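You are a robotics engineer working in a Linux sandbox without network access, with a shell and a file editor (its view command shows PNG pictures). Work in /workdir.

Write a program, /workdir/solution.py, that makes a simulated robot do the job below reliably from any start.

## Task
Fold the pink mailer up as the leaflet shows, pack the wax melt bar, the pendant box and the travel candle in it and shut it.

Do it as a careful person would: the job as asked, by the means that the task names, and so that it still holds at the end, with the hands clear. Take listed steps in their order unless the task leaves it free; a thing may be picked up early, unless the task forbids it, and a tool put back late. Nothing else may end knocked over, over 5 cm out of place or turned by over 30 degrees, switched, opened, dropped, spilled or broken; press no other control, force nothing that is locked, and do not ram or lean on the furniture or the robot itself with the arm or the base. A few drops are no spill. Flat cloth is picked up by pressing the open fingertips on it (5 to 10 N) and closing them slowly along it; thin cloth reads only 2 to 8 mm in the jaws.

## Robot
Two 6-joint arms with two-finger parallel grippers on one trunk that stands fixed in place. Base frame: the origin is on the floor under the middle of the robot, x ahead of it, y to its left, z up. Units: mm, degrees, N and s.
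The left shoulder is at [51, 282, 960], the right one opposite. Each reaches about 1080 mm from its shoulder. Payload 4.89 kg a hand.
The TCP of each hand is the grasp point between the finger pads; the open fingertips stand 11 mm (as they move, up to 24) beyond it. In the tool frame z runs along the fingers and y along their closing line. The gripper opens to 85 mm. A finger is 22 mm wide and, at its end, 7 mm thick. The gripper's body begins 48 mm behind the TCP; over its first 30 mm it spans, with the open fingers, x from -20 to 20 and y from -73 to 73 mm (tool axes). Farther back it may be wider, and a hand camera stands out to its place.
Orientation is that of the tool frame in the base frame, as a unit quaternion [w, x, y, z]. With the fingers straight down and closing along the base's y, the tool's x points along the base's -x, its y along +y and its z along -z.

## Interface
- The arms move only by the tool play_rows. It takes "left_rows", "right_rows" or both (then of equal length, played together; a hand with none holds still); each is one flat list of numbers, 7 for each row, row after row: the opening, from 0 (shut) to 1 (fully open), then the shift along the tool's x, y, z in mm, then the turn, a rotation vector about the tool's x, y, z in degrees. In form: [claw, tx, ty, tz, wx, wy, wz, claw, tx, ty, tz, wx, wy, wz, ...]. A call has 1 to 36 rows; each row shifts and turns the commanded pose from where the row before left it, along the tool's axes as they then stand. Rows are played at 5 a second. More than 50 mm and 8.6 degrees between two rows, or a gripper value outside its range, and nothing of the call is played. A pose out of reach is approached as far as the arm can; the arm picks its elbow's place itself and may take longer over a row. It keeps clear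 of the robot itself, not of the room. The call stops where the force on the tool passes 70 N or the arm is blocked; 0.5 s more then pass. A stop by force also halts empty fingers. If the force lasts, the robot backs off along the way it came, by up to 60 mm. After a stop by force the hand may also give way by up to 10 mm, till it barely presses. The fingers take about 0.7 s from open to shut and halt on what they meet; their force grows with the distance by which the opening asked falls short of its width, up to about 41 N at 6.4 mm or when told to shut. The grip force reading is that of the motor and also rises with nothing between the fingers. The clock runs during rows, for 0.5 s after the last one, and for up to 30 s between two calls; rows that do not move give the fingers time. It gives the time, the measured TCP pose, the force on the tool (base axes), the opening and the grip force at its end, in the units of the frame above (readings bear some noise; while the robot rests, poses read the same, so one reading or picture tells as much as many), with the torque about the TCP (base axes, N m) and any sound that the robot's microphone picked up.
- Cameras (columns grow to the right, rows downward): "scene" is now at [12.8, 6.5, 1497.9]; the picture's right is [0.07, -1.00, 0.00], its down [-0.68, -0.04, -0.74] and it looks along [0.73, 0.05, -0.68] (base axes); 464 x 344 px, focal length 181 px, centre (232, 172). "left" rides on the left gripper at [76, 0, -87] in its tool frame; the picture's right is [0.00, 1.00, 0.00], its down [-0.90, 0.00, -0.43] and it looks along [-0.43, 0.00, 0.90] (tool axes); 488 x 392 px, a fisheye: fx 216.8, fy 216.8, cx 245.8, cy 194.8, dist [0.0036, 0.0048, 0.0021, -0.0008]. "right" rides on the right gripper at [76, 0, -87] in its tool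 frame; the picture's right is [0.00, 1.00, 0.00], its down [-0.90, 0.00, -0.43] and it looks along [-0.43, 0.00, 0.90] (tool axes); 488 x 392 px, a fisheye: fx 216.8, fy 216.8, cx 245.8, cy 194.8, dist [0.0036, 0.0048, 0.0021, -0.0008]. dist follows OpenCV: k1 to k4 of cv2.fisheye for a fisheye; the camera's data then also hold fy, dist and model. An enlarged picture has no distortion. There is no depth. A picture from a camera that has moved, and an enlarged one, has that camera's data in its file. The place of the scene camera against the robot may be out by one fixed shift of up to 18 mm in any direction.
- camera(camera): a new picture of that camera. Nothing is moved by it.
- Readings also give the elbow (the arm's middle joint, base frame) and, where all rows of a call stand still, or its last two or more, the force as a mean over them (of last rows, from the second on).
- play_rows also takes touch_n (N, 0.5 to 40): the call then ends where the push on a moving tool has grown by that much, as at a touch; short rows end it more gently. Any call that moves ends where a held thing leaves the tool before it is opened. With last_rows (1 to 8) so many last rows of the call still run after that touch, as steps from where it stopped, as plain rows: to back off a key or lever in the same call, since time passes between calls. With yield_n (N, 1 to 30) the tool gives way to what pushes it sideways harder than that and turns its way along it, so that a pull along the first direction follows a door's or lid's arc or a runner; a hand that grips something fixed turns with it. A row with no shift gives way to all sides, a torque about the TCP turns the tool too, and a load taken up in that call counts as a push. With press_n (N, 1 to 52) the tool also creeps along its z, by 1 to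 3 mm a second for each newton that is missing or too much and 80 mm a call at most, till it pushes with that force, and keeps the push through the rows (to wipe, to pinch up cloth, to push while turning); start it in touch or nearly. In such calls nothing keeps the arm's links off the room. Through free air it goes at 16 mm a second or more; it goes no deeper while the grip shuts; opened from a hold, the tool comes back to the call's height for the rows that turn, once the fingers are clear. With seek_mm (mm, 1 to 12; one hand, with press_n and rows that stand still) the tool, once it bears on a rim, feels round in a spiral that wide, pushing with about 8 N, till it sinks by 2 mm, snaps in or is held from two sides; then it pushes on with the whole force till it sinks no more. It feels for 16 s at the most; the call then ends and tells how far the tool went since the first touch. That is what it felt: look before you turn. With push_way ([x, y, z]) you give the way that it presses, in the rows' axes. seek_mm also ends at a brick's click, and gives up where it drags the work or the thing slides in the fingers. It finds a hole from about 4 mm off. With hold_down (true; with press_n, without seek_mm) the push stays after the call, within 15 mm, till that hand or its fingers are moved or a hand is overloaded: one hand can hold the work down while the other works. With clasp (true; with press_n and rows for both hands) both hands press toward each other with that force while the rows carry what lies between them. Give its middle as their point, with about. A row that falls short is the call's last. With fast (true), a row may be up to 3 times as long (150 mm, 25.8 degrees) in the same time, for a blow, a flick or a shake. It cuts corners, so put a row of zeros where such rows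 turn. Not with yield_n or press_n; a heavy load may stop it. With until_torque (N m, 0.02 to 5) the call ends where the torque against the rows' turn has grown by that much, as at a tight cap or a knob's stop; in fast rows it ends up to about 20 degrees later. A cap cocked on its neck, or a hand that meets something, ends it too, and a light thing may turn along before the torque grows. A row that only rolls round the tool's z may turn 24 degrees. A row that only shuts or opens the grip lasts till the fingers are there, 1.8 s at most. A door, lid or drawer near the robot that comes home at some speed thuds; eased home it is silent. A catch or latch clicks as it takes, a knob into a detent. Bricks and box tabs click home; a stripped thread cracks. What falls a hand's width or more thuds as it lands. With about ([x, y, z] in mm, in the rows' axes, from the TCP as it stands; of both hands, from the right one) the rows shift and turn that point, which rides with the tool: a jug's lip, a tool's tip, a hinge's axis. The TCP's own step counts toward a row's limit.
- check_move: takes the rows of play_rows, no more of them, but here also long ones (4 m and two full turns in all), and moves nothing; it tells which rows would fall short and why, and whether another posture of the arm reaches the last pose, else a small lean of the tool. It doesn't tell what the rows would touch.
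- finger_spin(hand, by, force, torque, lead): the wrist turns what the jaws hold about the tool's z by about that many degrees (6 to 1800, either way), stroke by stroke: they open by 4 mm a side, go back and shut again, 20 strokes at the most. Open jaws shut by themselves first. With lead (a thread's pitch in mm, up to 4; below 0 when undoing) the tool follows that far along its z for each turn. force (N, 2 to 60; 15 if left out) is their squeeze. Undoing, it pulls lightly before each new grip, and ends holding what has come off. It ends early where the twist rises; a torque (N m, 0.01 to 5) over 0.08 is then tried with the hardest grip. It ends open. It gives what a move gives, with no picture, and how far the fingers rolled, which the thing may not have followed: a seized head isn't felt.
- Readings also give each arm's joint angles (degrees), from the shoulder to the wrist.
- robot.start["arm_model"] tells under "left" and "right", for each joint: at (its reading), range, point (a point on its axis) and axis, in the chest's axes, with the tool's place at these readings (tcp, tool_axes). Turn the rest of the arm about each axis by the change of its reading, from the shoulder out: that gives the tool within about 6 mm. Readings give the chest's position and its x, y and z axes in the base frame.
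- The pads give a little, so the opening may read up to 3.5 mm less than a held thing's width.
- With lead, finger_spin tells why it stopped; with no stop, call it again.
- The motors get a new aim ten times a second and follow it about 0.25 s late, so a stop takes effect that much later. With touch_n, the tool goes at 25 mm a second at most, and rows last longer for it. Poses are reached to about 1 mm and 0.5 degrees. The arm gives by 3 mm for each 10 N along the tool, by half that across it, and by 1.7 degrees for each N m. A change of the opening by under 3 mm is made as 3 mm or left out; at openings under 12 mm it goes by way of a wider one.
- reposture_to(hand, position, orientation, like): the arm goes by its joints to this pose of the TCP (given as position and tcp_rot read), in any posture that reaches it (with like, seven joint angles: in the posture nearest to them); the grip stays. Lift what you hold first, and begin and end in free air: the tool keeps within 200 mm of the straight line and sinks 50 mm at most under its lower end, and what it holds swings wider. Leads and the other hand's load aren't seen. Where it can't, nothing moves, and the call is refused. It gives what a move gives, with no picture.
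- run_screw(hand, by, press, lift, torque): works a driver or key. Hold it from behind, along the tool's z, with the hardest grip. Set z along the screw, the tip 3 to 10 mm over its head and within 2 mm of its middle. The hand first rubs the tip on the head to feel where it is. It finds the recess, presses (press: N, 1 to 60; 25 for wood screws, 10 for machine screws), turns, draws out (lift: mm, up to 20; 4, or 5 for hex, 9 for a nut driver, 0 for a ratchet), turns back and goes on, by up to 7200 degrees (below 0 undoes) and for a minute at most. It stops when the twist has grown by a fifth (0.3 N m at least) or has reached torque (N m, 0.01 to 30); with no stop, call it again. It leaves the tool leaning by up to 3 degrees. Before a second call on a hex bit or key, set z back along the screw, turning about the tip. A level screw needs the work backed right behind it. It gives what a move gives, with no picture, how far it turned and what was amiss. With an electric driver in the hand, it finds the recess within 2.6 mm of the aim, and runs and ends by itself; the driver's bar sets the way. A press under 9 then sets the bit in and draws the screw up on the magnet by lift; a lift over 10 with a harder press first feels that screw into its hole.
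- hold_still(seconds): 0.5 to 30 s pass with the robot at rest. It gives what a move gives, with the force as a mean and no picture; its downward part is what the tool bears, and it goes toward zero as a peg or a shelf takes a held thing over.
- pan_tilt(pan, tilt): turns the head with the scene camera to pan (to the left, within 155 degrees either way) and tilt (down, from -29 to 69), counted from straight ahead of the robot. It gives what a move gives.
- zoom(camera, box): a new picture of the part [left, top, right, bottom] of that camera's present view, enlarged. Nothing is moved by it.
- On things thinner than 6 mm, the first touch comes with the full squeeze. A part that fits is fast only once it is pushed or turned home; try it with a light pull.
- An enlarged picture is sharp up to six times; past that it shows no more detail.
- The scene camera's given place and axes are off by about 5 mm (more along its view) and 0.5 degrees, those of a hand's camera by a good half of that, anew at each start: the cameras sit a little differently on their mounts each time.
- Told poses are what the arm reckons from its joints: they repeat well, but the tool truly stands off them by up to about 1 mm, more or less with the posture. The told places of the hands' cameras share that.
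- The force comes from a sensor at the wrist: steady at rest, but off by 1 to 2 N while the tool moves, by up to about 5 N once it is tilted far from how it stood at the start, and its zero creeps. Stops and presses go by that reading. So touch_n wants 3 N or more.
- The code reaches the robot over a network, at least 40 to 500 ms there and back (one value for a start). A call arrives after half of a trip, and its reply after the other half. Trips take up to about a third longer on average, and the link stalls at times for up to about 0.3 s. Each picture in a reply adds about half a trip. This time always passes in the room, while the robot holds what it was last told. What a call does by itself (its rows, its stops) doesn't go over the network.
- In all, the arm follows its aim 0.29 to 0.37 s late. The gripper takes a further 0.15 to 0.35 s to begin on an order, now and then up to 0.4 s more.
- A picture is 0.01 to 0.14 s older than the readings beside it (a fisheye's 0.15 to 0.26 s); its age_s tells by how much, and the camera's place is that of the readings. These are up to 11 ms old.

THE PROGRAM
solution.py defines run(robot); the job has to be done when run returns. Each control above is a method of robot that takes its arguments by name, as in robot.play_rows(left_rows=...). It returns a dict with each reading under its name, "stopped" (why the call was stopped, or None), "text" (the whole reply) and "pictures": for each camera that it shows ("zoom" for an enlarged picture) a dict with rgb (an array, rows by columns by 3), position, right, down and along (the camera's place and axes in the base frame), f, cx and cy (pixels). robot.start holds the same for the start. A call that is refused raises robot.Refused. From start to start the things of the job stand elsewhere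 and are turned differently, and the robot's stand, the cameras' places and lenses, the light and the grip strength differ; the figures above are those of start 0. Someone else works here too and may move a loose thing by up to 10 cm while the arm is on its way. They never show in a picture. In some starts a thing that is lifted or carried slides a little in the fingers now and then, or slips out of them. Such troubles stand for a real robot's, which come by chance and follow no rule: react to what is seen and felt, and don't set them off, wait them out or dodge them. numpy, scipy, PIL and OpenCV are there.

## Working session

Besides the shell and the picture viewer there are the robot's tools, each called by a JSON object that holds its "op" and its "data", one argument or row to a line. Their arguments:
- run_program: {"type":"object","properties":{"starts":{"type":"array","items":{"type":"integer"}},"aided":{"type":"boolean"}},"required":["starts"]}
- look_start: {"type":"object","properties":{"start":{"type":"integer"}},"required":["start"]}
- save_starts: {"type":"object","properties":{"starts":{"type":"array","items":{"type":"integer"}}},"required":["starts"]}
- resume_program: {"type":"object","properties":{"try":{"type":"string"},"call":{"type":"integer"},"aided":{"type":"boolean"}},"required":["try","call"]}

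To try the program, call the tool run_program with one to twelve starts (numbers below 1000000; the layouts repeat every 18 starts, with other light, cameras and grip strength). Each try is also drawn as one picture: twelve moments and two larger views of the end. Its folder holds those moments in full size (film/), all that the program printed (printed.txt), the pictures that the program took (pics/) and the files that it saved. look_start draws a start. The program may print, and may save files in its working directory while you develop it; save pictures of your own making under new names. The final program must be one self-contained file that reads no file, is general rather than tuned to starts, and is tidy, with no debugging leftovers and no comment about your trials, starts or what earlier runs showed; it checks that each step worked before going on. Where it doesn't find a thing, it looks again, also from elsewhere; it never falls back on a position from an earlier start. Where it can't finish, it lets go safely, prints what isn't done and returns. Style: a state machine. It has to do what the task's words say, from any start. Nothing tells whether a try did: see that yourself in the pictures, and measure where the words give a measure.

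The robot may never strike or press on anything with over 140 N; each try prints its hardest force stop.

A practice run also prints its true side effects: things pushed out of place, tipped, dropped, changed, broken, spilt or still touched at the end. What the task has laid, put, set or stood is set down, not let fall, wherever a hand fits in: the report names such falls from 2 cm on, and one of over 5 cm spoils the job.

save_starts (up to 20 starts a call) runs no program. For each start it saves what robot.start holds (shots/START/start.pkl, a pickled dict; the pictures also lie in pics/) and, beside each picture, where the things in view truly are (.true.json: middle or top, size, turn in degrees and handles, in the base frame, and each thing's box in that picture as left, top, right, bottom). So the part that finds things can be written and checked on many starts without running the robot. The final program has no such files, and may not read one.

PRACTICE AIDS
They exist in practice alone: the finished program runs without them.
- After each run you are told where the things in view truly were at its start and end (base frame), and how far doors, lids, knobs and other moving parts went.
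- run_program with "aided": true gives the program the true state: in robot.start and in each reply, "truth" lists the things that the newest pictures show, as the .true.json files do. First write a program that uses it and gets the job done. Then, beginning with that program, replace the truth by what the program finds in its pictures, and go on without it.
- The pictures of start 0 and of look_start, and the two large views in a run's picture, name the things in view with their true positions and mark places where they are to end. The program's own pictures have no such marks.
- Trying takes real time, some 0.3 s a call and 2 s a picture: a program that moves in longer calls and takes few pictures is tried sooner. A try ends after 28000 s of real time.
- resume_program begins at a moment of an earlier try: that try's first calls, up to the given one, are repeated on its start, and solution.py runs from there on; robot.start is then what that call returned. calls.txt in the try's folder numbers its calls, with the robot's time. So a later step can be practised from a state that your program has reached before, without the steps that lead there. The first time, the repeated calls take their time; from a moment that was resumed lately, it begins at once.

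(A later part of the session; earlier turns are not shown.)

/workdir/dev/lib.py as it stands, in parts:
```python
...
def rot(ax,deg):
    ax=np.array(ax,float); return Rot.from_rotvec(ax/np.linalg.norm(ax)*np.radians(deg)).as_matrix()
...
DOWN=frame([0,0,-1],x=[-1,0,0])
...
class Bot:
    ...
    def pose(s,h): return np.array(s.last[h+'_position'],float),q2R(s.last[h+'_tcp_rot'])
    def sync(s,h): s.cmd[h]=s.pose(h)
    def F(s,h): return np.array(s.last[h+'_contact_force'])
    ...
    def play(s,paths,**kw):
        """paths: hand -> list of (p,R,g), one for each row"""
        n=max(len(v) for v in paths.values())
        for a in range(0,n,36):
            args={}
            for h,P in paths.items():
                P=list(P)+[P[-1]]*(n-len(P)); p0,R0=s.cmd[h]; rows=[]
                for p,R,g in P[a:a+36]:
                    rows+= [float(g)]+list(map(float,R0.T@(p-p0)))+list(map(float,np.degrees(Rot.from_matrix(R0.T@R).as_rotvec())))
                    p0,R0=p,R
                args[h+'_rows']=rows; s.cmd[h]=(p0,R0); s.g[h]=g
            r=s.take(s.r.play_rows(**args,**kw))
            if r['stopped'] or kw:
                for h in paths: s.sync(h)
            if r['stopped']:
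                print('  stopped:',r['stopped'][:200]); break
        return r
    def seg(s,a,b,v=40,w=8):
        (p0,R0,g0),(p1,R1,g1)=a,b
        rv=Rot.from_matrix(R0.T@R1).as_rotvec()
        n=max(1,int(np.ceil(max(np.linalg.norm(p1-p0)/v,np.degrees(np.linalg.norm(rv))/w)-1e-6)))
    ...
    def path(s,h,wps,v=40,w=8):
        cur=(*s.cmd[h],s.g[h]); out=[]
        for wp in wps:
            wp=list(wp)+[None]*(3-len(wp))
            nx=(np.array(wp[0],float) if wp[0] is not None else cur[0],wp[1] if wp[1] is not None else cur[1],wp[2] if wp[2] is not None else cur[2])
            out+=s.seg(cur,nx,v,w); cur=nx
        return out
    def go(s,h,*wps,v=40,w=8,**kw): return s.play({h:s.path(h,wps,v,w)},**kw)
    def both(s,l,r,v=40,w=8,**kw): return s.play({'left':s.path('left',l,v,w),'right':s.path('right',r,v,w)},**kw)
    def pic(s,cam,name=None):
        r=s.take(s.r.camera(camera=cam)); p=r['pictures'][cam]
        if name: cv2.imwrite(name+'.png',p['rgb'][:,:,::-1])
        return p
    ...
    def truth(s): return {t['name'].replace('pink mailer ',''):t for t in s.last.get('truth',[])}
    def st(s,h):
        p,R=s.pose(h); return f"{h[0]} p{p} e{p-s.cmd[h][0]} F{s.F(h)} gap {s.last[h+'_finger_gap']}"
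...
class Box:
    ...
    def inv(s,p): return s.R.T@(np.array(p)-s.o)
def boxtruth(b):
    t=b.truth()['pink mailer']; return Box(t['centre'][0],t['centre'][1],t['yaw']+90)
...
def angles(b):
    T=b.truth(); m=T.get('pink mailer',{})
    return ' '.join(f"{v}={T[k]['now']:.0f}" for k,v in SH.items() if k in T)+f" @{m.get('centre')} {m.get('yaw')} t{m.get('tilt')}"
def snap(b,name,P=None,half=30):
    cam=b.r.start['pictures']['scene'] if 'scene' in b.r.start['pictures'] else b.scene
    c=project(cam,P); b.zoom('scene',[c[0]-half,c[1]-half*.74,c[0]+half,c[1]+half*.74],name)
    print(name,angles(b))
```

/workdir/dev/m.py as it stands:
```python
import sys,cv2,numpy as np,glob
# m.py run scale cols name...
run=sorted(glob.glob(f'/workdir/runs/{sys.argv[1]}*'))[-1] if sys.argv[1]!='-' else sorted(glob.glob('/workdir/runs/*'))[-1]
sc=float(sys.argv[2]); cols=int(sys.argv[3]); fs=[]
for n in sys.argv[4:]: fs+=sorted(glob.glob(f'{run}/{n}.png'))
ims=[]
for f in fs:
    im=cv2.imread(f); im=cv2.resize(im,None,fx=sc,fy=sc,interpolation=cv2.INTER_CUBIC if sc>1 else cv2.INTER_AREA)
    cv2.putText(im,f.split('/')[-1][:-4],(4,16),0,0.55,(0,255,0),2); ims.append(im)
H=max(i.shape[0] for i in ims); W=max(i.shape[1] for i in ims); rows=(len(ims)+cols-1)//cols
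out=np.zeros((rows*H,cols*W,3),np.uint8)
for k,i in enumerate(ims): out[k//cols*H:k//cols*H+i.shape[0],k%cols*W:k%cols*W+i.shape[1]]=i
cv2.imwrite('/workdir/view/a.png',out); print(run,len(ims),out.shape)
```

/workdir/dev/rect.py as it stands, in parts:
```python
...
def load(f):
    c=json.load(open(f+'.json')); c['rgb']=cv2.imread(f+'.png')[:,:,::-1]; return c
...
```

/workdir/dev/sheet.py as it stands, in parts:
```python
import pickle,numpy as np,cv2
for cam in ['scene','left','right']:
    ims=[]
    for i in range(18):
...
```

View /workdir/view/a.png

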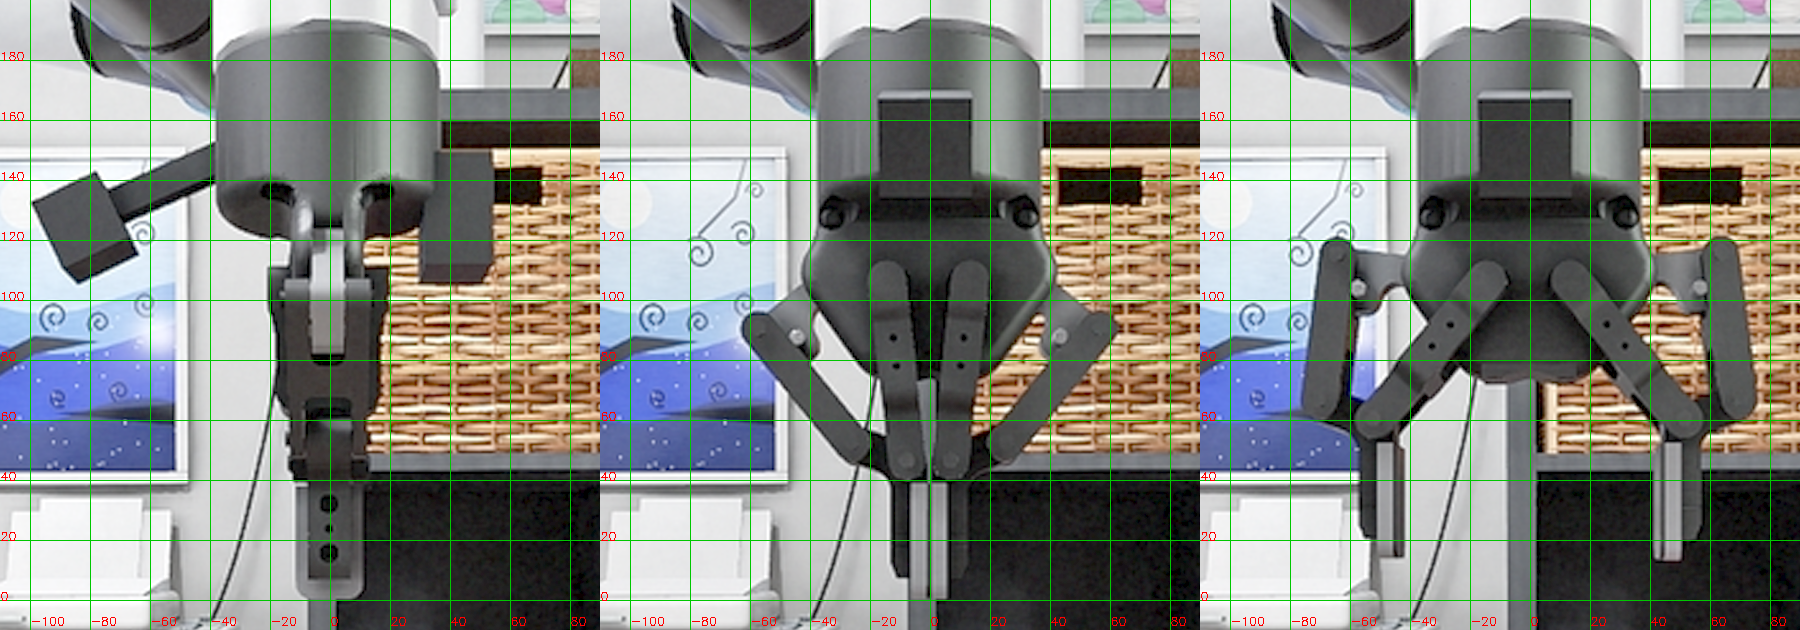

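```bash
cd /workdir
cat >> dev/lib.py <<'E'
def tipd(g): return float(np.sqrt(57.2**2-(g*42.5-5)**2)-32.5)
def ori(B,lean=0,to=180,roll=0):
    """tool down, camera toward -u; turned by roll about the vertical, then its body leant toward azimuth `to` (0=+u, 90=+v)"""
    a=np.radians(to); return B.R@rot([-np.sin(a),np.cos(a),0],lean)@rot([0,0,1],roll)@DOWN
def at(B,u,v,z,R,g=0,off=(0,0,0)):
    """pose with the point `off` from the finger tips' middle (tool axes) at (u,v,z)"""
    return (B(u,v,z)-R@(np.array(off,float)+[0,0,tipd(g)]),R,g)
def hold(b,h,n=15,rows=4):
    R=b.cmd[h][1]
    return b.play({h:[(*b.cmd[h],b.g[h])]*rows},press_n=n,hold_down=True,push_way=[float(x) for x in R.T@[0,0,-1]])
E
cat > solution.py <<'E'
import sys; sys.path.insert(0,'/workdir/dev')
from lib import *
def run(robot):
    b=Bot(robot); B=Box(772.2,156.4,2.3); D=ori(B)
    b.go('left',at(B,0,0,80,D,1),at(B,0,0,5,D,1))
    b.play({'left':[(*b.cmd['left'],1)]*3},press_n=6); print(b.st('left'))
    B=Box(684,156.4,0); D=ori(B); z=b.cmd['left'][0][2]; p=at(B,0,0,0,D,1)[0]; p[2]=z
    b.go('left',(p,D,1),v=8,press_n=6); print(b.st('left'))
    b.go('left',at(B,0,0,80,D,1))
    snap(b,'s0',B(50,0,30),40)
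    B=boxtruth(b); D=ori(B)
    H=ori(B,30,180); RL=ori(B,0,0,19.6)
    n=np.array([.942,.335]); e=np.array([209,105.])
    b.both([at(B,*(e+n*20),80,RL)],[at(B,-10,15,80,H,1)])
    b.both([at(B,*(e+n*20),0.6,RL)],[at(B,-10,15,5,H,1,(11,0,0))])
    hold(b,'right',20); print(b.st('right'))
    b.go('left',at(B,*(e+n*5),0.6,RL),v=1,touch_n=3); print(b.st('left'),B.inv(b.pose('left')[0]))
    q=B.inv(b.pose('left')[0])[:2]-n*2.5
    b.go('left',at(B,*q,0.6,RL)); print(b.st('left'))
    r=q[0]-11*.942-54
    a0=0
    for i,a1 in enumerate((5,12,20,30,40,50)):
        P=[at(B,q[0]-r*(1-np.cos(a)),q[1],0.6+r*np.sin(a)*.97,RL) for a in np.radians(np.arange(a0+1,a1+.1,1))]; a0=a1
        b.play({'left':P}); print(b.st('left')); snap(b,f's{i+1}',B(120,40,60),35)
E
```

```text
(no output)
```

{"op": "run_program", "data": {
  "starts": [0],
  "aided": true
}}

```text
start 0: the program ran to its end; ended at 38 s after 22 calls; force stops 0; side effects: order mailer is still touched; picture: runs/008_start0/film.png
truly, at the start (base frame, mm): pink mailer middle [772.0, 156.0, 741.0], turned -88.0 degrees; wax melt bar middle [1012.0, -197.0, 752.0], turned -73.0 degrees; pink mailer inside top [776.0, 156.0, 743.0], turned -88.0 degrees; pendant box middle [929.0, -217.0, 752.0], turned -80.0 degrees; travel candle middle [847.0, -237.0, 752.0], turned -70.0 degrees; pink mailer left front ear middle [681.0, 266.0, 741.0], turned to -0.0 degrees (shut 90.0, open 0.0); pink mailer front wall middle [685.0, 153.0, 741.0], turned to 0.0 degrees (shut 90.0, open 0.0); pink mailer left outer wall middle [767.0, 284.0, 741.0], turned to -0.0 degrees (shut 90.0, open 0.0); pink mailer left wall top middle [765.0, 321.0, 741.0], turned to 0.0 degrees (shut 90.0, open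 0.0); pink mailer left inner wall middle [764.0, 358.0, 741.0], turned to 0.0 degrees (shut 90.0, open 0.0); pink mailer right front ear middle [691.0, 39.0, 741.0], turned to -0.0 degrees (shut 90.0, open 0.0); pink mailer left back ear middle [854.0, 274.0, 741.0], turned to 0.0 degrees (shut 90.0, open 0.0); pink mailer back wall middle [860.0, 160.0, 741.0], turned to -0.0 degrees (shut 90.0, open 0.0); pink mailer right outer wall middle [778.0, 29.0, 741.0], turned to -0.0 degrees (shut 90.0, open 0.0); pink mailer right wall top middle [779.0, -8.0, 741.0], turned to 0.0 degrees (shut 90.0, open 0.0)
truly, at the end (base frame, mm): pink mailer middle [696.0, 156.0, 741.0], turned -88.0 degrees; wax melt bar middle [1012.0, -197.0, 752.0], turned -73.0 degrees; pink mailer inside top [700.0, 156.0, 743.0], turned -88.0 degrees; pendant box middle [929.0, -217.0, 752.0], turned -80.0 degrees; travel candle middle [847.0, -237.0, 752.0], turned -70.0 degrees; pink mailer front wall middle [608.0, 153.0, 742.0], turned to 0.0 degrees (shut 90.0, open 0.0); pink mailer back wall middle [784.0, 159.0, 741.0], turned to -0.0 degrees (shut 90.0, open 0.0); pink mailer left outer wall middle [692.0, 283.0, 741.0], turned to 0.0 degrees (shut 90.0, open 0.0); pink mailer left front ear middle [606.0, 267.0, 742.0], turned to 0.0 degrees (shut 90.0, open 0.0); pink mailer left back ear middle [779.0, 272.0, 742.0], turned to 0.0 degrees (shut 90.0, open 0.0); pink mailer left lid wing middle [867.0, 269.0, 742.0], turned to 0.0 degrees (shut 90.0, open 0.0); pink mailer right outer wall middle [700.0, 28.0, 742.0], turned to 0.0 degrees (shut 90.0, open 0.0); pink mailer left wall top middle [691.0, 321.0, 741.0], turned to 0.0 degrees (shut 90.0, open 0.0); pink mailer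 right front ear middle [613.0, 39.0, 742.0], turned to 0.0 degrees (shut 90.0, open 0.0); pink mailer right back ear middle [786.0, 45.0, 742.0], turned to 0.0 degrees (shut 90.0, open 0.0); pink mailer lid middle [870.0, 161.0, 741.0], turned to -0.0 degrees (shut 90.0, open 0.0)
truly, parts that move: pink mailer left front ear turns from 90 (shut) to 0 (open) degrees: -0 at the start, -0 to -0 on the way, 0 at the end; pink mailer front wall turns from 90 (shut) to 0 (open) degrees: 0 at the start, 0 to 0 on the way, 0 at the end; pink mailer left outer wall turns from 90 (shut) to 0 (open) degrees: -0 at the start, -0 to -0 on the way, 0 at the end; pink mailer left wall top turns from 90 (shut) to 0 (open) degrees: 0 at the start, 0 to 0 on the way, 0 at the end; pink mailer left inner wall turns from 90 (shut) to 0 (open) degrees: 0 at the start, 0 to 0 on the way, 0 at the end; pink mailer right front ear turns from 90 (shut) to 0 (open) degrees: -0 at the start, -0 to -0 on the way, 0 at the end; pink mailer left back ear turns from 90 (shut) to 0 (open) degrees: 0 at the start, 0 to 0 on the way, 0 at the end; pink mailer back wall turns from 90 (shut) to 0 (open) degrees: -0 at the start, -0 to -0 on the way, -0 at the end
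l p[772.6 156.  753.9] e[0. 0. 0.] F[1.1 0.2 8.1] gap 85.5
l p[684.1 155.8 754.1] e[0. 0. 0.] F[2.4 0.7 5.2] gap 85.1
s0 LFE=0 RFE=0 LBE=0 RBE=0 F=0 B=-0 LO=0 RO=0 LT=0 RT=-0 lid=0 @[696.0, 156.0, 742.0] -88.0 t0
r p[689.5 170.3 759. ] e[0. 0. 0.] F[-2.5 -7.  20.2] gap 85.5
  stopped: stopped in row 4 (left hand): the force on the tool changed by as much as was asked; the commanded pose now lies on the row's line, as far along as the tool got
l p[917.9 275.4 764.3] e[0. 0. 0.] F[-1.  -0.3  2.3] gap 0.0 [225.9 111.6  24.3]
l p[916.  275.1 764.3] e[ 0.4  0.6 -0.8] F[-1.7  0.1  3.4] gap 0.0
l p[915.4 274.7 775.2] e[ 0.4  0.2 -3.3] F[ 0.1  0.2 -0.5] gap 0.0
s1 LFE=0 RFE=0 LBE=0 F=0 B=-0 LO=0 RO=0 LT=0 lid=0 LW=0 T=0 @[696.0, 156.0, 741.0] -88.0 t0
l p[912.9 274.4 795.2] e[ 0.8  0.  -2. ] F[-0.1  0.1  0.1] gap 0.0
s2 LFE=0 RFE=0 LBE=0 F=0 B=-0 LO=0 RO=0 LT=0 lid=0 LW=0 T=0 @[696.0, 156.0, 741.0] -88.0 t0
l p[906.1 274.3 815.3] e[ 0.1  0.2 -2.6] F[ 0.2 -0.5 -0.1] gap 0.0
s3 LFE=0 RFE=0 LBE=0 F=0 B=-0 LO=0 RO=0 LT=0 lid=0 LW=0 T=0 @[696.0, 156.0, 741.0] -88.0 t0
l p[895.1 273.5 840. ] e[ 0.8 -0.2 -2.3] F[ 0.1  0.  -0.3] gap 0.0
s4 LFE=0 RFE=0 LBE=0 F=0 B=-0 LO=0 RO=0 LT=0 lid=-0 LW=0 T=0 @[696.0, 156.0, 741.0] -88.0 t0
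l p[878.5 273.7 861.7] e[ 0.2  0.5 -2.7] F[-0.2  0.2 -0.2] gap 0.0
s5 LFE=0 RFE=0 LBE=0 RBE=0 F=0 B=-0 LO=0 RO=0 LT=0 lid=-0 LW=0 @[696.0, 156.0, 741.0] -88.0 t0
l p[859.4 272.5 881.6] e[ 0.7  0.  -1.8] F[-0.2  0.   0.1] gap 0.0
s6 LFE=0 RFE=0 LBE=0 RBE=0 F=0 B=-0 LO=0 RO=0 LT=0 lid=-0 LW=0 @[696.0, 156.0, 741.0] -88.0 t0
```

```bash
cd /workdir; python3 dev/m.py - 1 3 s0 's[2-6]'
```

```text
/workdir/runs/008_start0 6 (688, 1392, 3)
```

View /workdir/view/a.png

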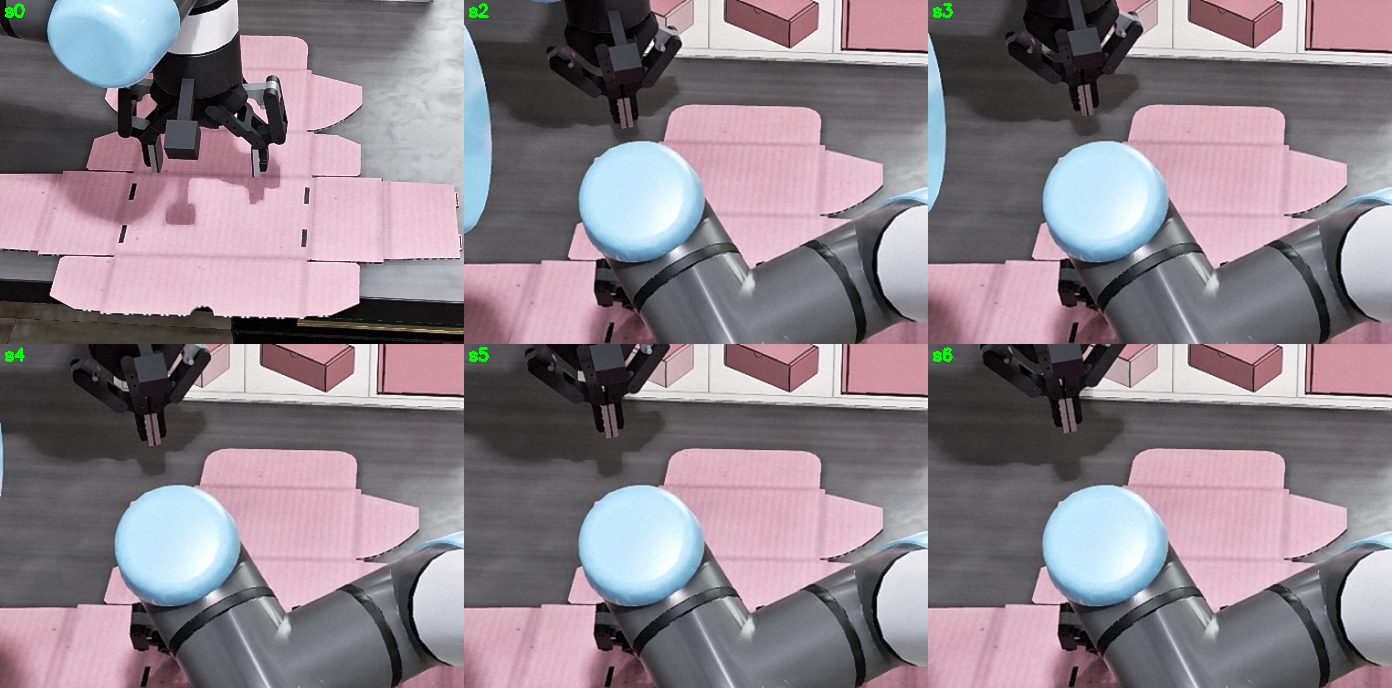

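```bash
cd /workdir; python3 - <<'E'
s=open('dev/lib.py').read()
s=s.replace("""            if r['stopped'] or kw:
                for h in paths: s.sync(h)
""","""            for h in paths:
                p,R=s.pose(h); f=R.T@s.F(h)
                if np.linalg.norm(f)>2.5: p=p-R@(f*[.15,.15,.3])
                d=p-s.cmd[h][0]; da=np.degrees(Rot.from_matrix(R.T@s.cmd[h][1]).magnitude())
                if r['stopped'] or 'press_n' in kw or 'yield_n' in kw or np.linalg.norm(d)>1.3 or da>1.2: s.cmd[h]=(p,R)
                else: s.cmd[h]=(s.cmd[h][0]+.35*d,s.cmd[h][1]@Rot.from_rotvec(.35*Rot.from_matrix(s.cmd[h][1].T@R).as_rotvec()).as_matrix())
""")
s=s.replace("print('  stopped:',r['stopped'][:200]); break","\n                if 'as was asked' not in r['stopped']: print('  stopped:',r['stopped'][:200])\n                break").replace("            if r['stopped']:\n                \n","            if r['stopped']:\n")
s=s.replace("cam=b.r.start['pictures']['scene'] if 'scene' in b.r.start['pictures'] else b.scene","cam=SCENE")
s=s.replace("def snap(","import pickle\nSCENE=pickle.load(open('/workdir/shots/0/start.pkl','rb'))['pictures']['scene']\ndef snap(")
s=s.replace("""return f"{h[0]} p{p} e{p-s.cmd[h][0]} F{s.F(h)} gap {s.last[h+'_finger_gap']}\"""","""return f"{h[0]} tip{BB[0].inv(p+R[:,2]*tipd(s.g[h])) if BB else p} F{s.F(h)}\"""")
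s+='''
BB=[]
def setB(B): BB[:]=[B]; return B
def table(b,h,up=0.8):
    """from about 4 mm above: feel the table, then hover"""
    p,R=b.cmd[h]; b.go(h,(p-[0,0,9],),v=1,touch_n=3); p=b.cmd[h][0]; return p[2]+up
'''
open('dev/lib.py','w').write(s)
E
cat > solution.py <<'E'
import sys; sys.path.insert(0,'/workdir/dev')
from lib import *
def run(robot):
    b=Bot(robot)
    B=setB(Box(696,156,2.1)); D=ori(B)
    H=ori(B,30,180); RL=ori(B,0,0,19.6)
    n=np.array([.942,.335]); e=np.array([209,105.])
    b.both([at(B,*(e+n*18),80,RL)],[at(B,-10,15,80,H,1)])
    b.both([at(B,*(e+n*18),4,RL)],[at(B,-10,15,5,H,1,(11,0,0))])
    hold(b,'right',20); print(b.st('right'))
    z0=table(b,'left')-740-24.5; print(b.st('left'),z0)
    b.go('left',at(B,*(e+n*16),z0,RL)); print(b.st('left'))
    b.go('left',at(B,*(e+n*5),z0,RL),v=1,touch_n=3); print(b.st('left'))
    q=B.inv(b.pose('left')[0])[:2]-n*2
    b.go('left',at(B,*q,z0,RL)); print(b.st('left'))
    r=q[0]-11*.942-54
    a0=0
    for i,a1 in enumerate((5,12,20,30,40,50)):
        P=[at(B,q[0]-r*(1-np.cos(a)),q[1],z0+r*np.sin(a)*.97,RL) for a in np.radians(np.arange(a0+1,a1+.1,1))]; a0=a1
        b.play({'left':P}); print(b.st('left')); b.pic('right',f's{i+1}'); print(angles(b))
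E
```

```text
(no output)
```

{"op": "resume_program", "data": {
  "try": "runs/008_start0",
  "call": 4,
  "aided": true
}}

```text
start 0: the program ran to its end; ended at 41 s after 19 calls; force stops 0; side effects: order mailer is still touched; picture: runs/009_start0/film.png
truly, at the start (base frame, mm): pink mailer middle [772.0, 156.0, 741.0], turned -88.0 degrees; wax melt bar middle [1012.0, -197.0, 752.0], turned -73.0 degrees; pink mailer inside top [776.0, 156.0, 743.0], turned -88.0 degrees; pendant box middle [929.0, -217.0, 752.0], turned -80.0 degrees; travel candle middle [847.0, -237.0, 752.0], turned -70.0 degrees; pink mailer left front ear middle [681.0, 266.0, 741.0], turned to -0.0 degrees (shut 90.0, open 0.0); pink mailer front wall middle [685.0, 153.0, 741.0], turned to 0.0 degrees (shut 90.0, open 0.0); pink mailer left outer wall middle [767.0, 284.0, 741.0], turned to -0.0 degrees (shut 90.0, open 0.0); pink mailer left wall top middle [765.0, 321.0, 741.0], turned to 0.0 degrees (shut 90.0, open 0.0); pink mailer left inner wall middle [764.0, 358.0, 741.0], turned to 0.0 degrees (shut 90.0, open 0.0); pink mailer right front ear middle [691.0, 39.0, 741.0], turned to -0.0 degrees (shut 90.0, open 0.0); pink mailer left back ear middle [854.0, 274.0, 741.0], turned to 0.0 degrees (shut 90.0, open 0.0); pink mailer back wall middle [860.0, 160.0, 741.0], turned to -0.0 degrees (shut 90.0, open 0.0); pink mailer right outer wall middle [778.0, 29.0, 741.0], turned to -0.0 degrees (shut 90.0, open 0.0); pink mailer right wall top middle [779.0, -8.0, 741.0], turned to 0.0 degrees (shut 90.0, open 0.0)
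truly, at the end (base frame, mm): pink mailer middle [696.0, 156.0, 741.0], turned -88.0 degrees; wax melt bar middle [1012.0, -197.0, 752.0], turned -73.0 degrees; pink mailer inside top [700.0, 156.0, 743.0], turned -88.0 degrees; pendant box middle [929.0, -217.0, 752.0], turned -80.0 degrees; travel candle middle [847.0, -237.0, 752.0], turned -70.0 degrees; pink mailer front wall middle [608.0, 153.0, 742.0], turned to 0.0 degrees (shut 90.0, open 0.0); pink mailer back wall middle [784.0, 159.0, 742.0], turned to 0.4 degrees (shut 90.0, open 0.0); pink mailer left outer wall middle [692.0, 283.0, 742.0], turned to 0.0 degrees (shut 90.0, open 0.0); pink mailer left front ear middle [606.0, 267.0, 742.0], turned to 0.0 degrees (shut 90.0, open 0.0); pink mailer left back ear middle [779.0, 272.0, 742.0], turned to 0.0 degrees (shut 90.0, open 0.0); pink mailer left lid wing middle [867.0, 269.0, 742.0], turned to 0.5 degrees (shut 90.0, open 0.0); pink mailer right outer wall middle [700.0, 28.0, 742.0], turned to 0.0 degrees (shut 90.0, open 0.0); pink mailer left wall top middle [691.0, 321.0, 742.0], turned to 0.0 degrees (shut 90.0, open 0.0); pink mailer right front ear middle [613.0, 39.0, 742.0], turned to 0.0 degrees (shut 90.0, open 0.0); pink mailer right back ear middle [786.0, 45.0, 742.0], turned to 0.0 degrees (shut 90.0, open 0.0); pink mailer lid middle [870.0, 162.0, 742.0], turned to -0.6 degrees (shut 90.0, open 0.0)
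truly, parts that move: pink mailer left front ear turns from 90 (shut) to 0 (open) degrees: -0 at the start, -0 to -0 on the way, 0 at the end; pink mailer front wall turns from 90 (shut) to 0 (open) degrees: 0 at the start, 0 to 0 on the way, 0 at the end; pink mailer left outer wall turns from 90 (shut) to 0 (open) degrees: -0 at the start, -0 to -0 on the way, 0 at the end; pink mailer left wall top turns from 90 (shut) to 0 (open) degrees: 0 at the start, 0 to 0 on the way, 0 at the end; pink mailer left inner wall turns from 90 (shut) to 0 (open) degrees: 0 at the start, 0 to 0 on the way, 0 at the end; pink mailer right front ear turns from 90 (shut) to 0 (open) degrees: -0 at the start, -0 to -0 on the way, 0 at the end; pink mailer left back ear turns from 90 (shut) to 0 (open) degrees: 0 at the start, 0 to 0 on the way, 0 at the end; pink mailer back wall turns from 90 (shut) to 0 (open) degrees: -0 at the start, -0 to 7.3 on the way, 0.4 at the end
r tip[ 0.  14.5 10.1] F[-2.4 -6.4 19.3]
l tip[226.1 110.3  -0.2] F[ 0.5 -0.1  1.5] 0.599999999999909
l tip[223.9 110.6   0.4] F[-0.3 -0.4 -0.1]
l tip[222.2 110.3   0.6] F[1.9 0.5 0.4]
l tip[222.1 110.3   0.6] F[5.9 3.  1. ]
l tip[221.  110.2  13.5] F[7.  2.6 0. ]
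LFE=0 RFE=0 LBE=0 F=0 B=3 LO=0 RO=0 LT=0 lid=2 LW=2 T=0 @[696.0, 156.0, 741.0] -88.0 t0
l tip[218.4 110.2  31.9] F[ 6.   2.5 -0.2]
LFE=0 RFE=0 LBE=0 F=0 B=7 LO=0 RO=0 LT=0 lid=6 LW=5 T=0 @[696.0, 156.0, 741.0] -88.0 t0
l tip[210.7 109.4  52. ] F[ 0.2  0.3 -0.3]
LFE=0 RFE=0 LBE=0 F=0 B=0 LO=0 RO=0 LT=0 lid=-1 LW=0 T=0 @[696.0, 156.0, 741.0] -88.0 t0
l tip[198.9 109.1  76.9] F[-0.2  0.1 -0.5]
LFE=0 RFE=0 LBE=0 F=0 B=0 LO=0 RO=0 LT=0 lid=-1 LW=0 T=0 @[696.0, 156.0, 741.0] -88.0 t0
l tip[184.1 109.1  97.8] F[ 0.4  0.4 -0.5]
LFE=0 RFE=0 LBE=0 RBE=0 F=0 B=0 LO=0 RO=0 LT=0 lid=-1 LW=0 @[696.0, 156.0, 741.0] -88.0 t0
l tip[164.5 109.6 116. ] F[ 0.4  0.  -0.1]
LFE=0 RFE=0 LBE=0 RBE=0 F=0 B=0 LO=0 RO=0 LT=0 lid=-1 LW=0 @[696.0, 156.0, 741.0] -88.0 t0
```

```bash
cd /workdir; python3 dev/m.py - 1 3 's[1-6]'
```

```text
/workdir/runs/009_start0 6 (784, 1464, 3)
```

View /workdir/view/a.png

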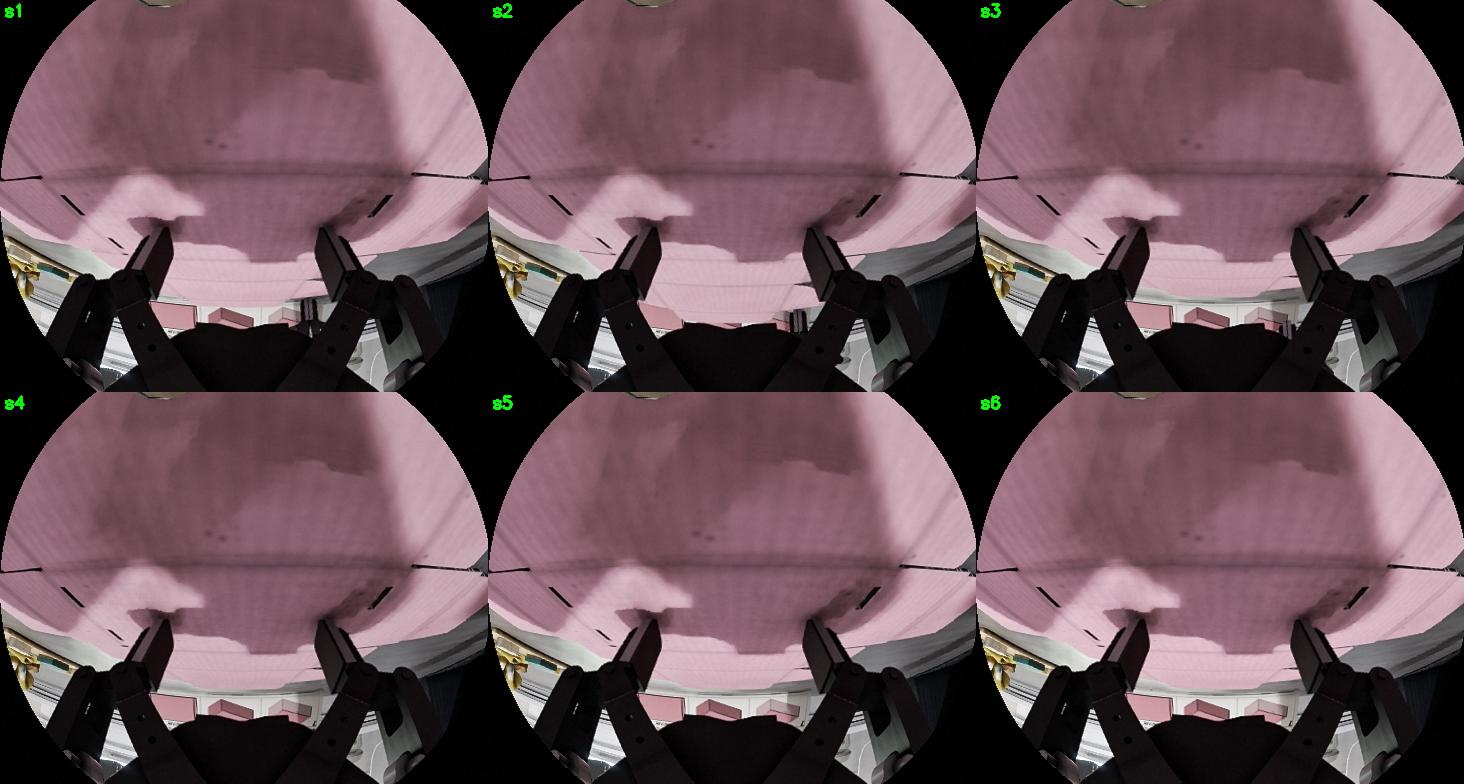

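```bash
cd /workdir
cat > solution.py <<'E'
import sys; sys.path.insert(0,'/workdir/dev')
from lib import *
def run(robot):
    b=Bot(robot)
    B=setB(Box(696,156,2.1)); D=ori(B)
    H=ori(B,25,180); RL=ori(B,0,0,90)
    print(B.R.T@RL[:,0])
    b.both([at(B,244,96,80,RL)],[at(B,-10,0,80,H,1)])
    b.both([at(B,244,96,4,RL)],[at(B,-10,0,5,H,1,(11,0,0))])
    hold(b,'right',25); print(b.st('right'))
    z0=table(b,'left')-740-24.5; print(b.st('left'),z0)
    b.go('left',at(B,244,93,z0,RL)); print(b.st('left'))
    b.go('left',at(B,244,84,z0,RL),v=1); print(b.st('left'))
    r=190
    P=[at(B,54+r*np.cos(a),83-a*10,z0+r*np.sin(a),RL) for a in np.radians([1.5,4,8,12,16,20,25,30,35])]
    b.play({'left':P}); print(b.st('left')); b.pic('left','s1'); print(angles(b))
    p=b.cmd['left'][0]
    b.go('left',(p+B.R@[0,30,0],)); b.pic('left','s2'); print(angles(b))
    snap(b,'s3',B(120,40,60),35)
E
```

```text
(no output)
```

{"op": "resume_program", "data": {
  "try": "runs/008_start0",
  "call": 4,
  "aided": true
}}

```text
start 0: the program ran to its end; ended at 29 s after 11 calls; force stops 0; side effects: order mailer is still touched; picture: runs/010_start0/film.png
truly, at the start (base frame, mm): pink mailer middle [772.0, 156.0, 741.0], turned -88.0 degrees; wax melt bar middle [1012.0, -197.0, 752.0], turned -73.0 degrees; pink mailer inside top [776.0, 156.0, 743.0], turned -88.0 degrees; pendant box middle [929.0, -217.0, 752.0], turned -80.0 degrees; travel candle middle [847.0, -237.0, 752.0], turned -70.0 degrees; pink mailer left front ear middle [681.0, 266.0, 741.0], turned to -0.0 degrees (shut 90.0, open 0.0); pink mailer front wall middle [685.0, 153.0, 741.0], turned to 0.0 degrees (shut 90.0, open 0.0); pink mailer left outer wall middle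 [767.0, 284.0, 741.0], turned to -0.0 degrees (shut 90.0, open 0.0); pink mailer left wall top middle [765.0, 321.0, 741.0], turned to 0.0 degrees (shut 90.0, open 0.0); pink mailer left inner wall middle [764.0, 358.0, 741.0], turned to 0.0 degrees (shut 90.0, open 0.0); pink mailer right front ear middle [691.0, 39.0, 741.0], turned to -0.0 degrees (shut 90.0, open 0.0); pink mailer left back ear middle [854.0, 274.0, 741.0], turned to 0.0 degrees (shut 90.0, open 0.0); pink mailer back wall middle [860.0, 160.0, 741.0], turned to -0.0 degrees (shut 90.0, open 0.0); pink mailer right outer wall middle [778.0, 29.0, 741.0], turned to -0.0 degrees (shut 90.0, open 0.0); pink mailer right wall top middle [779.0, -8.0, 741.0], turned to 0.0 degrees (shut 90.0, open 0.0)
truly, at the end (base frame, mm): pink mailer middle [696.0, 155.0, 741.0], turned -89.0 degrees; wax melt bar middle [1012.0, -197.0, 752.0], turned -73.0 degrees; pink mailer inside top [700.0, 156.0, 743.0], turned -89.0 degrees; pendant box middle [929.0, -217.0, 752.0], turned -80.0 degrees; travel candle middle [847.0, -237.0, 752.0], turned -70.0 degrees; pink mailer front wall middle [608.0, 154.0, 742.0], turned to 0.0 degrees (shut 90.0, open 0.0); pink mailer back wall middle [784.0, 157.0, 741.0], turned to -0.0 degrees (shut 90.0, open 0.0); pink mailer left outer wall middle [694.0, 283.0, 742.0], turned to 0.0 degrees (shut 90.0, open 0.0); pink mailer right outer wall middle [698.0, 28.0, 742.0], turned to 0.1 degrees (shut 90.0, open 0.0); pink mailer left lid wing middle [868.0, 266.0, 742.0], turned to 0.0 degrees (shut 90.0, open 0.0); pink mailer left front ear middle [608.0, 268.0, 742.0], turned to 0.0 degrees (shut 90.0, open 0.0); pink mailer right front ear middle [612.0, 40.0,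 742.0], turned to 0.1 degrees (shut 90.0, open 0.0); pink mailer left back ear middle [781.0, 271.0, 742.0], turned to 0.0 degrees (shut 90.0, open 0.0); pink mailer right back ear middle [785.0, 43.0, 742.0], turned to 0.0 degrees (shut 90.0, open 0.0); pink mailer left wall top middle [693.0, 320.0, 742.0], turned to -0.0 degrees (shut 90.0, open 0.0); pink mailer right wall top middle [699.0, -9.0, 742.0], turned to 0.0 degrees (shut 90.0, open 0.0)
truly, parts that move: pink mailer left front ear turns from 90 (shut) to 0 (open) degrees: -0 at the start, -0 to -0 on the way, 0 at the end; pink mailer front wall turns from 90 (shut) to 0 (open) degrees: 0 at the start, 0 to 0 on the way, 0 at the end; pink mailer left outer wall turns from 90 (shut) to 0 (open) degrees: -0 at the start, -0 to -0 on the way, 0 at the end; pink mailer left wall top turns from 90 (shut) to 0 (open) degrees: 0 at the start, 0 to 0 on the way, -0 at the end; pink mailer left inner wall turns from 90 (shut) to 0 (open) degrees: 0 at the start, 0 to 0 on the way, 0 at the end; pink mailer right front ear turns from 90 (shut) to 0 (open) degrees: -0 at the start, -0 to 0.1 on the way, 0.1 at the end; pink mailer left back ear turns from 90 (shut) to 0 (open) degrees: 0 at the start, 0 to 0 on the way, 0 at the end; pink mailer back wall turns from 90 (shut) to 0 (open) degrees: -0 at the start, -0 to -0 on the way, -0 at the end
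[-0. -1.  0.]
r tip[ 0.1 -0.6  8.7] F[-4.7 -7.  25.1]
l tip[244.3  94.4  -0.2] F[-0.7  0.5  1.2] 0.599999999999909
l tip[243.7  93.1   0.4] F[-0.1  0.  -0.2]
l tip[244.1  86.1   1.2] F[ 1.   4.3 -0.1]
l tip[210.4  76.  108.6] F[0.1 0.  0.1]
LFE=0 RFE=0 LBE=0 RBE=0 F=0 B=-0 LO=0 RO=0 lid=0 LW=0 T=0 @[696.0, 155.0, 741.0] -89.0 t0
LFE=0 RFE=0 LBE=0 RBE=0 F=0 B=-0 LO=0 RO=0 LT=-0 lid=0 LW=0 @[696.0, 155.0, 741.0] -89.0 t0
s3 LFE=0 RFE=0 LBE=0 RBE=0 F=0 B=-0 LO=0 RO=0 LT=-0 RT=0 LW=0 @[696.0, 155.0, 741.0] -89.0 t0
```

```bash
cd /workdir; python3 dev/m.py - 1 3 's[1-6]'
```

```text
/workdir/runs/010_start0 3 (392, 1464, 3)
```

View /workdir/view/a.png

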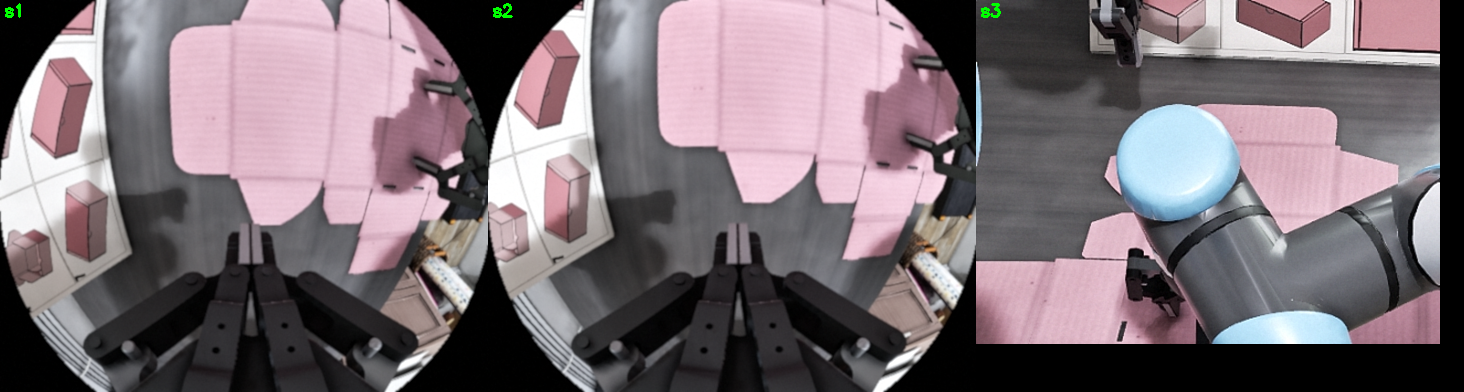

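```bash
cd /workdir; cat > solution.py <<'E'
import sys; sys.path.insert(0,'/workdir/dev')
from lib import *
def run(robot):
    b=Bot(robot)
    B=setB(Box(696,156,2.1)); D=ori(B)
    H=ori(B,25,180)
    b.both([at(B,244,96,80,ori(B,0,0,90))],[at(B,-10,0,80,H,1)])
    b.pic('left')
    b.go('right',at(B,-10,0,5,H,1,(11,0,0)))
    hold(b,'right',25); print(b.st('right'))
    for RL,w,dz in ((ori(B,0,0,90),11,-.5),(ori(B,0,0,0),6.4,-.5)):
        b.go('left',at(B,244,100,40,RL),at(B,244,100,4,RL))
        z0=table(b,'left')-740-24.5+dz
        b.go('left',at(B,244,77.5+w-1,z0,RL),v=2); print(b.st('left'))
        v=77.5+w-1
        while b.F('left')[1]<4 and v>70:
            v-=2; b.go('left',at(B,244,v,z0,RL),v=2); print(b.st('left'))
        r=190
        for a in np.radians([1,3,6,10,15,22]):
            b.go('left',at(B,54+r*np.cos(a),v-a*10,z0+r*np.sin(a),RL))
            T=b.truth(); a1=np.radians(T['back wall']['now']); a2=a1+np.radians(T['lid']['now'])
            print(b.st('left'),'B',T['back wall']['now'],'lid',T['lid']['now'],'edge mid z %.1f'%(1.3+67.5*np.sin(a1)+122.5*np.sin(a2)))
            if T['back wall']['now']<.3 and a>.04: break
        b.go('left',(b.cmd['left'][0]+B.R@[0,30,0],))
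E
```

```text
(no output)
```

{"op": "resume_program", "data": {
  "try": "runs/008_start0",
  "call": 4,
  "aided": true
}}

```text
start 0: the program ran to its end; ended at 51 s after 26 calls; force stops 0; side effects: order mailer is still touched; picture: runs/011_start0/film.png
truly, at the start (base frame, mm): pink mailer middle [772.0, 156.0, 741.0], turned -88.0 degrees; wax melt bar middle [1012.0, -197.0, 752.0], turned -73.0 degrees; pink mailer inside top [776.0, 156.0, 743.0], turned -88.0 degrees; pendant box middle [929.0, -217.0, 752.0], turned -80.0 degrees; travel candle middle [847.0, -237.0, 752.0], turned -70.0 degrees; pink mailer left front ear middle [681.0, 266.0, 741.0], turned to -0.0 degrees (shut 90.0, open 0.0); pink mailer front wall middle [685.0, 153.0, 741.0], turned to 0.0 degrees (shut 90.0, open 0.0); pink mailer left outer wall middle [767.0, 284.0, 741.0], turned to -0.0 degrees (shut 90.0, open 0.0); pink mailer left wall top middle [765.0, 321.0, 741.0], turned to 0.0 degrees (shut 90.0, open 0.0); pink mailer left inner wall middle [764.0, 358.0, 741.0], turned to 0.0 degrees (shut 90.0, open 0.0); pink mailer right front ear middle [691.0, 39.0, 741.0], turned to -0.0 degrees (shut 90.0, open 0.0); pink mailer left back ear middle [854.0, 274.0, 741.0], turned to 0.0 degrees (shut 90.0, open 0.0); pink mailer back wall middle [860.0, 160.0, 741.0], turned to -0.0 degrees (shut 90.0, open 0.0); pink mailer right outer wall middle [778.0, 29.0, 741.0], turned to -0.0 degrees (shut 90.0, open 0.0); pink mailer right wall top middle [779.0, -8.0, 741.0], turned to 0.0 degrees (shut 90.0, open 0.0)
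truly, at the end (base frame, mm): pink mailer middle [697.0, 155.0, 741.0], turned -90.0 degrees; wax melt bar middle [1012.0, -197.0, 752.0], turned -73.0 degrees; pink mailer inside top [701.0, 155.0, 743.0], turned -90.0 degrees; pendant box middle [929.0, -217.0, 752.0], turned -80.0 degrees; travel candle middle [847.0, -237.0, 752.0], turned -70.0 degrees; pink mailer front wall middle [609.0, 155.0, 742.0], turned to 0.0 degrees (shut 90.0, open 0.0); pink mailer back wall middle [785.0, 156.0, 742.0], turned to 0.3 degrees (shut 90.0, open 0.0); pink mailer left lid wing middle [870.0, 264.0, 742.0], turned to 0.0 degrees (shut 90.0, open 0.0); pink mailer left outer wall middle [696.0, 283.0, 742.0], turned to 0.0 degrees (shut 90.0, open 0.0); pink mailer right outer wall middle [698.0, 28.0, 742.0], turned to 0.1 degrees (shut 90.0, open 0.0); pink mailer left front ear middle [609.0, 268.0, 742.0], turned to 0.0 degrees (shut 90.0, open 0.0); pink mailer right front ear middle [611.0, 41.0, 742.0], turned to 0.1 degrees (shut 90.0, open 0.0); pink mailer left back ear middle [783.0, 270.0, 742.0], turned to 0.0 degrees (shut 90.0, open 0.0); pink mailer right back ear middle [784.0, 42.0, 742.0], turned to 0.0 degrees (shut 90.0, open 0.0); pink mailer tuck flap middle [954.0, 157.0, 742.0], turned to -0.4 degrees (shut 90.0, open 0.0); pink mailer lid middle [871.0, 156.0, 742.0], turned to -0.2 degrees (shut 90.0, open 0.0)
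truly, parts that move: pink mailer left front ear turns from 90 (shut) to 0 (open) degrees: -0 at the start, -0 to -0 on the way, 0 at the end; pink mailer front wall turns from 90 (shut) to 0 (open) degrees: 0 at the start, 0 to 0 on the way, 0 at the end; pink mailer left outer wall turns from 90 (shut) to 0 (open) degrees: -0 at the start, -0 to -0 on the way, 0 at the end; pink mailer left wall top turns from 90 (shut) to 0 (open) degrees: 0 at the start, 0 to 0 on the way, 0 at the end; pink mailer left inner wall turns from 90 (shut) to 0 (open) degrees: 0 at the start, 0 to 0 on the way, 0 at the end; pink mailer right front ear turns from 90 (shut) to 0 (open) degrees: -0 at the start, -0 to 0.1 on the way, 0.1 at the end; pink mailer left back ear turns from 90 (shut) to 0 (open) degrees: 0 at the start, 0 to 0 on the way, 0 at the end; pink mailer back wall turns from 90 (shut) to 0 (open) degrees: -0 at the start, -0 to 7.2 on the way, 0.3 at the end
r tip[ 0.4 -0.3  8.9] F[-4.1 -7.4 24.6]
l tip[244.8  87.7  -0.1] F[-0.3  2.   0.9]
l tip[245.1  86.9  -0.2] F[1.2 4.7 0.7]
l tip[244.3  86.5   3.2] F[ 2.3  5.  -0.4] B 0.8 lid 0.4 edge mid z 4.8
l tip[244.2  86.1   9.1] F[ 1.4  4.4 -0.4] B 2.0 lid 1.2 edge mid z 10.5
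l tip[243.4  85.7  19.1] F[ 0.5  4.1 -0.2] B 4.2 lid 2.7 edge mid z 21.0
l tip[241.7  83.2  33. ] F[ 0.2 -0.3 -0.4] B 0.1 lid -0.2 edge mid z 1.2
l tip[243.9  84.3  -0.2] F[0.  0.6 1.2]
l tip[244.4  80.    0.2] F[-0.1  0.4  0.2]
l tip[244.1  79.2   0.3] F[0.6 2.9 0.2]
l tip[244.1  78.8   0.4] F[0.6 5.1 0.9]
l tip[244.2  78.2   2.5] F[ 0.9  5.  -0.6] B 0.8 lid -0.1 edge mid z 3.7
l tip[244.1  77.1   9.8] F[ 0.6  4.2 -1. ] B 2.5 lid 0.9 edge mid z 11.5
l tip[243.3  76.8  19. ] F[-0.3  4.5 -1.5] B 4.5 lid 2.3 edge mid z 21.1
l tip[241.1  76.5  32.4] F[ 1.6  4.3 -0.8] B 7.2 lid 4.6 edge mid z 34.8
l tip[237.3  73.   49.3] F[ 0.  -0.3  0. ] B 0.3 lid -0.2 edge mid z 1.9
l tip[230.   72.7  71.2] F[0.3 0.2 0.2] B 0.3 lid -0.2 edge mid z 1.9
```

```bash
cd /workdir
cat > solution.py <<'E'
import sys; sys.path.insert(0,'/workdir/dev')
from lib import *
def drag(b,G,h='left'):
    for k in range(4):
        B=setB(boxtruth(b)); d=np.linalg.norm(B.o-G.o); print('drag',B.o,B.yaw)
        if d<2.5 and abs(B.yaw-G.yaw)<1.1: break
        b.go(h,at(B,15,0,25,ori(B),1),at(B,15,0,4,ori(B),1))
        b.play({h:[(*b.cmd[h],1)]*3},press_n=10)
        p=at(G,15,0,0,ori(G),1)[0]; p[2]=b.cmd[h][0][2]
        b.go(h,(p,ori(G),1),v=8,w=2,press_n=10); print(b.st(h))
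        b.go(h,at(G,15,0,25,ori(G),1))
    return B
def run(robot):
    b=Bot(robot); B=setB(boxtruth(b))
    b.go('left',at(B,15,0,100,ori(B),1))
    B=drag(b,Box(630.5,156,0))
    RL=ori(B,65,90,90); H=ori(B,20,180)
    b.go('left',at(B,15,0,150,ori(B),1),at(B,150,180,150,RL),at(B,190,165,60,RL))
    b.go('right',at(B,-47,0,80,H,1,(11,0,0)),at(B,-47,0,5,H,1,(11,0,0)))
    b.pic('left','s0')
    for z in (0,-3,-6):
        b.go('right',at(B,-47,0,z,H,1,(11,0,0)),v=1.5); print(b.st('right'),angles(b))
    b.pic('left','s1'); snap(b,'s2',B(60,40,60),45)
E
```

```text
(no output)
```

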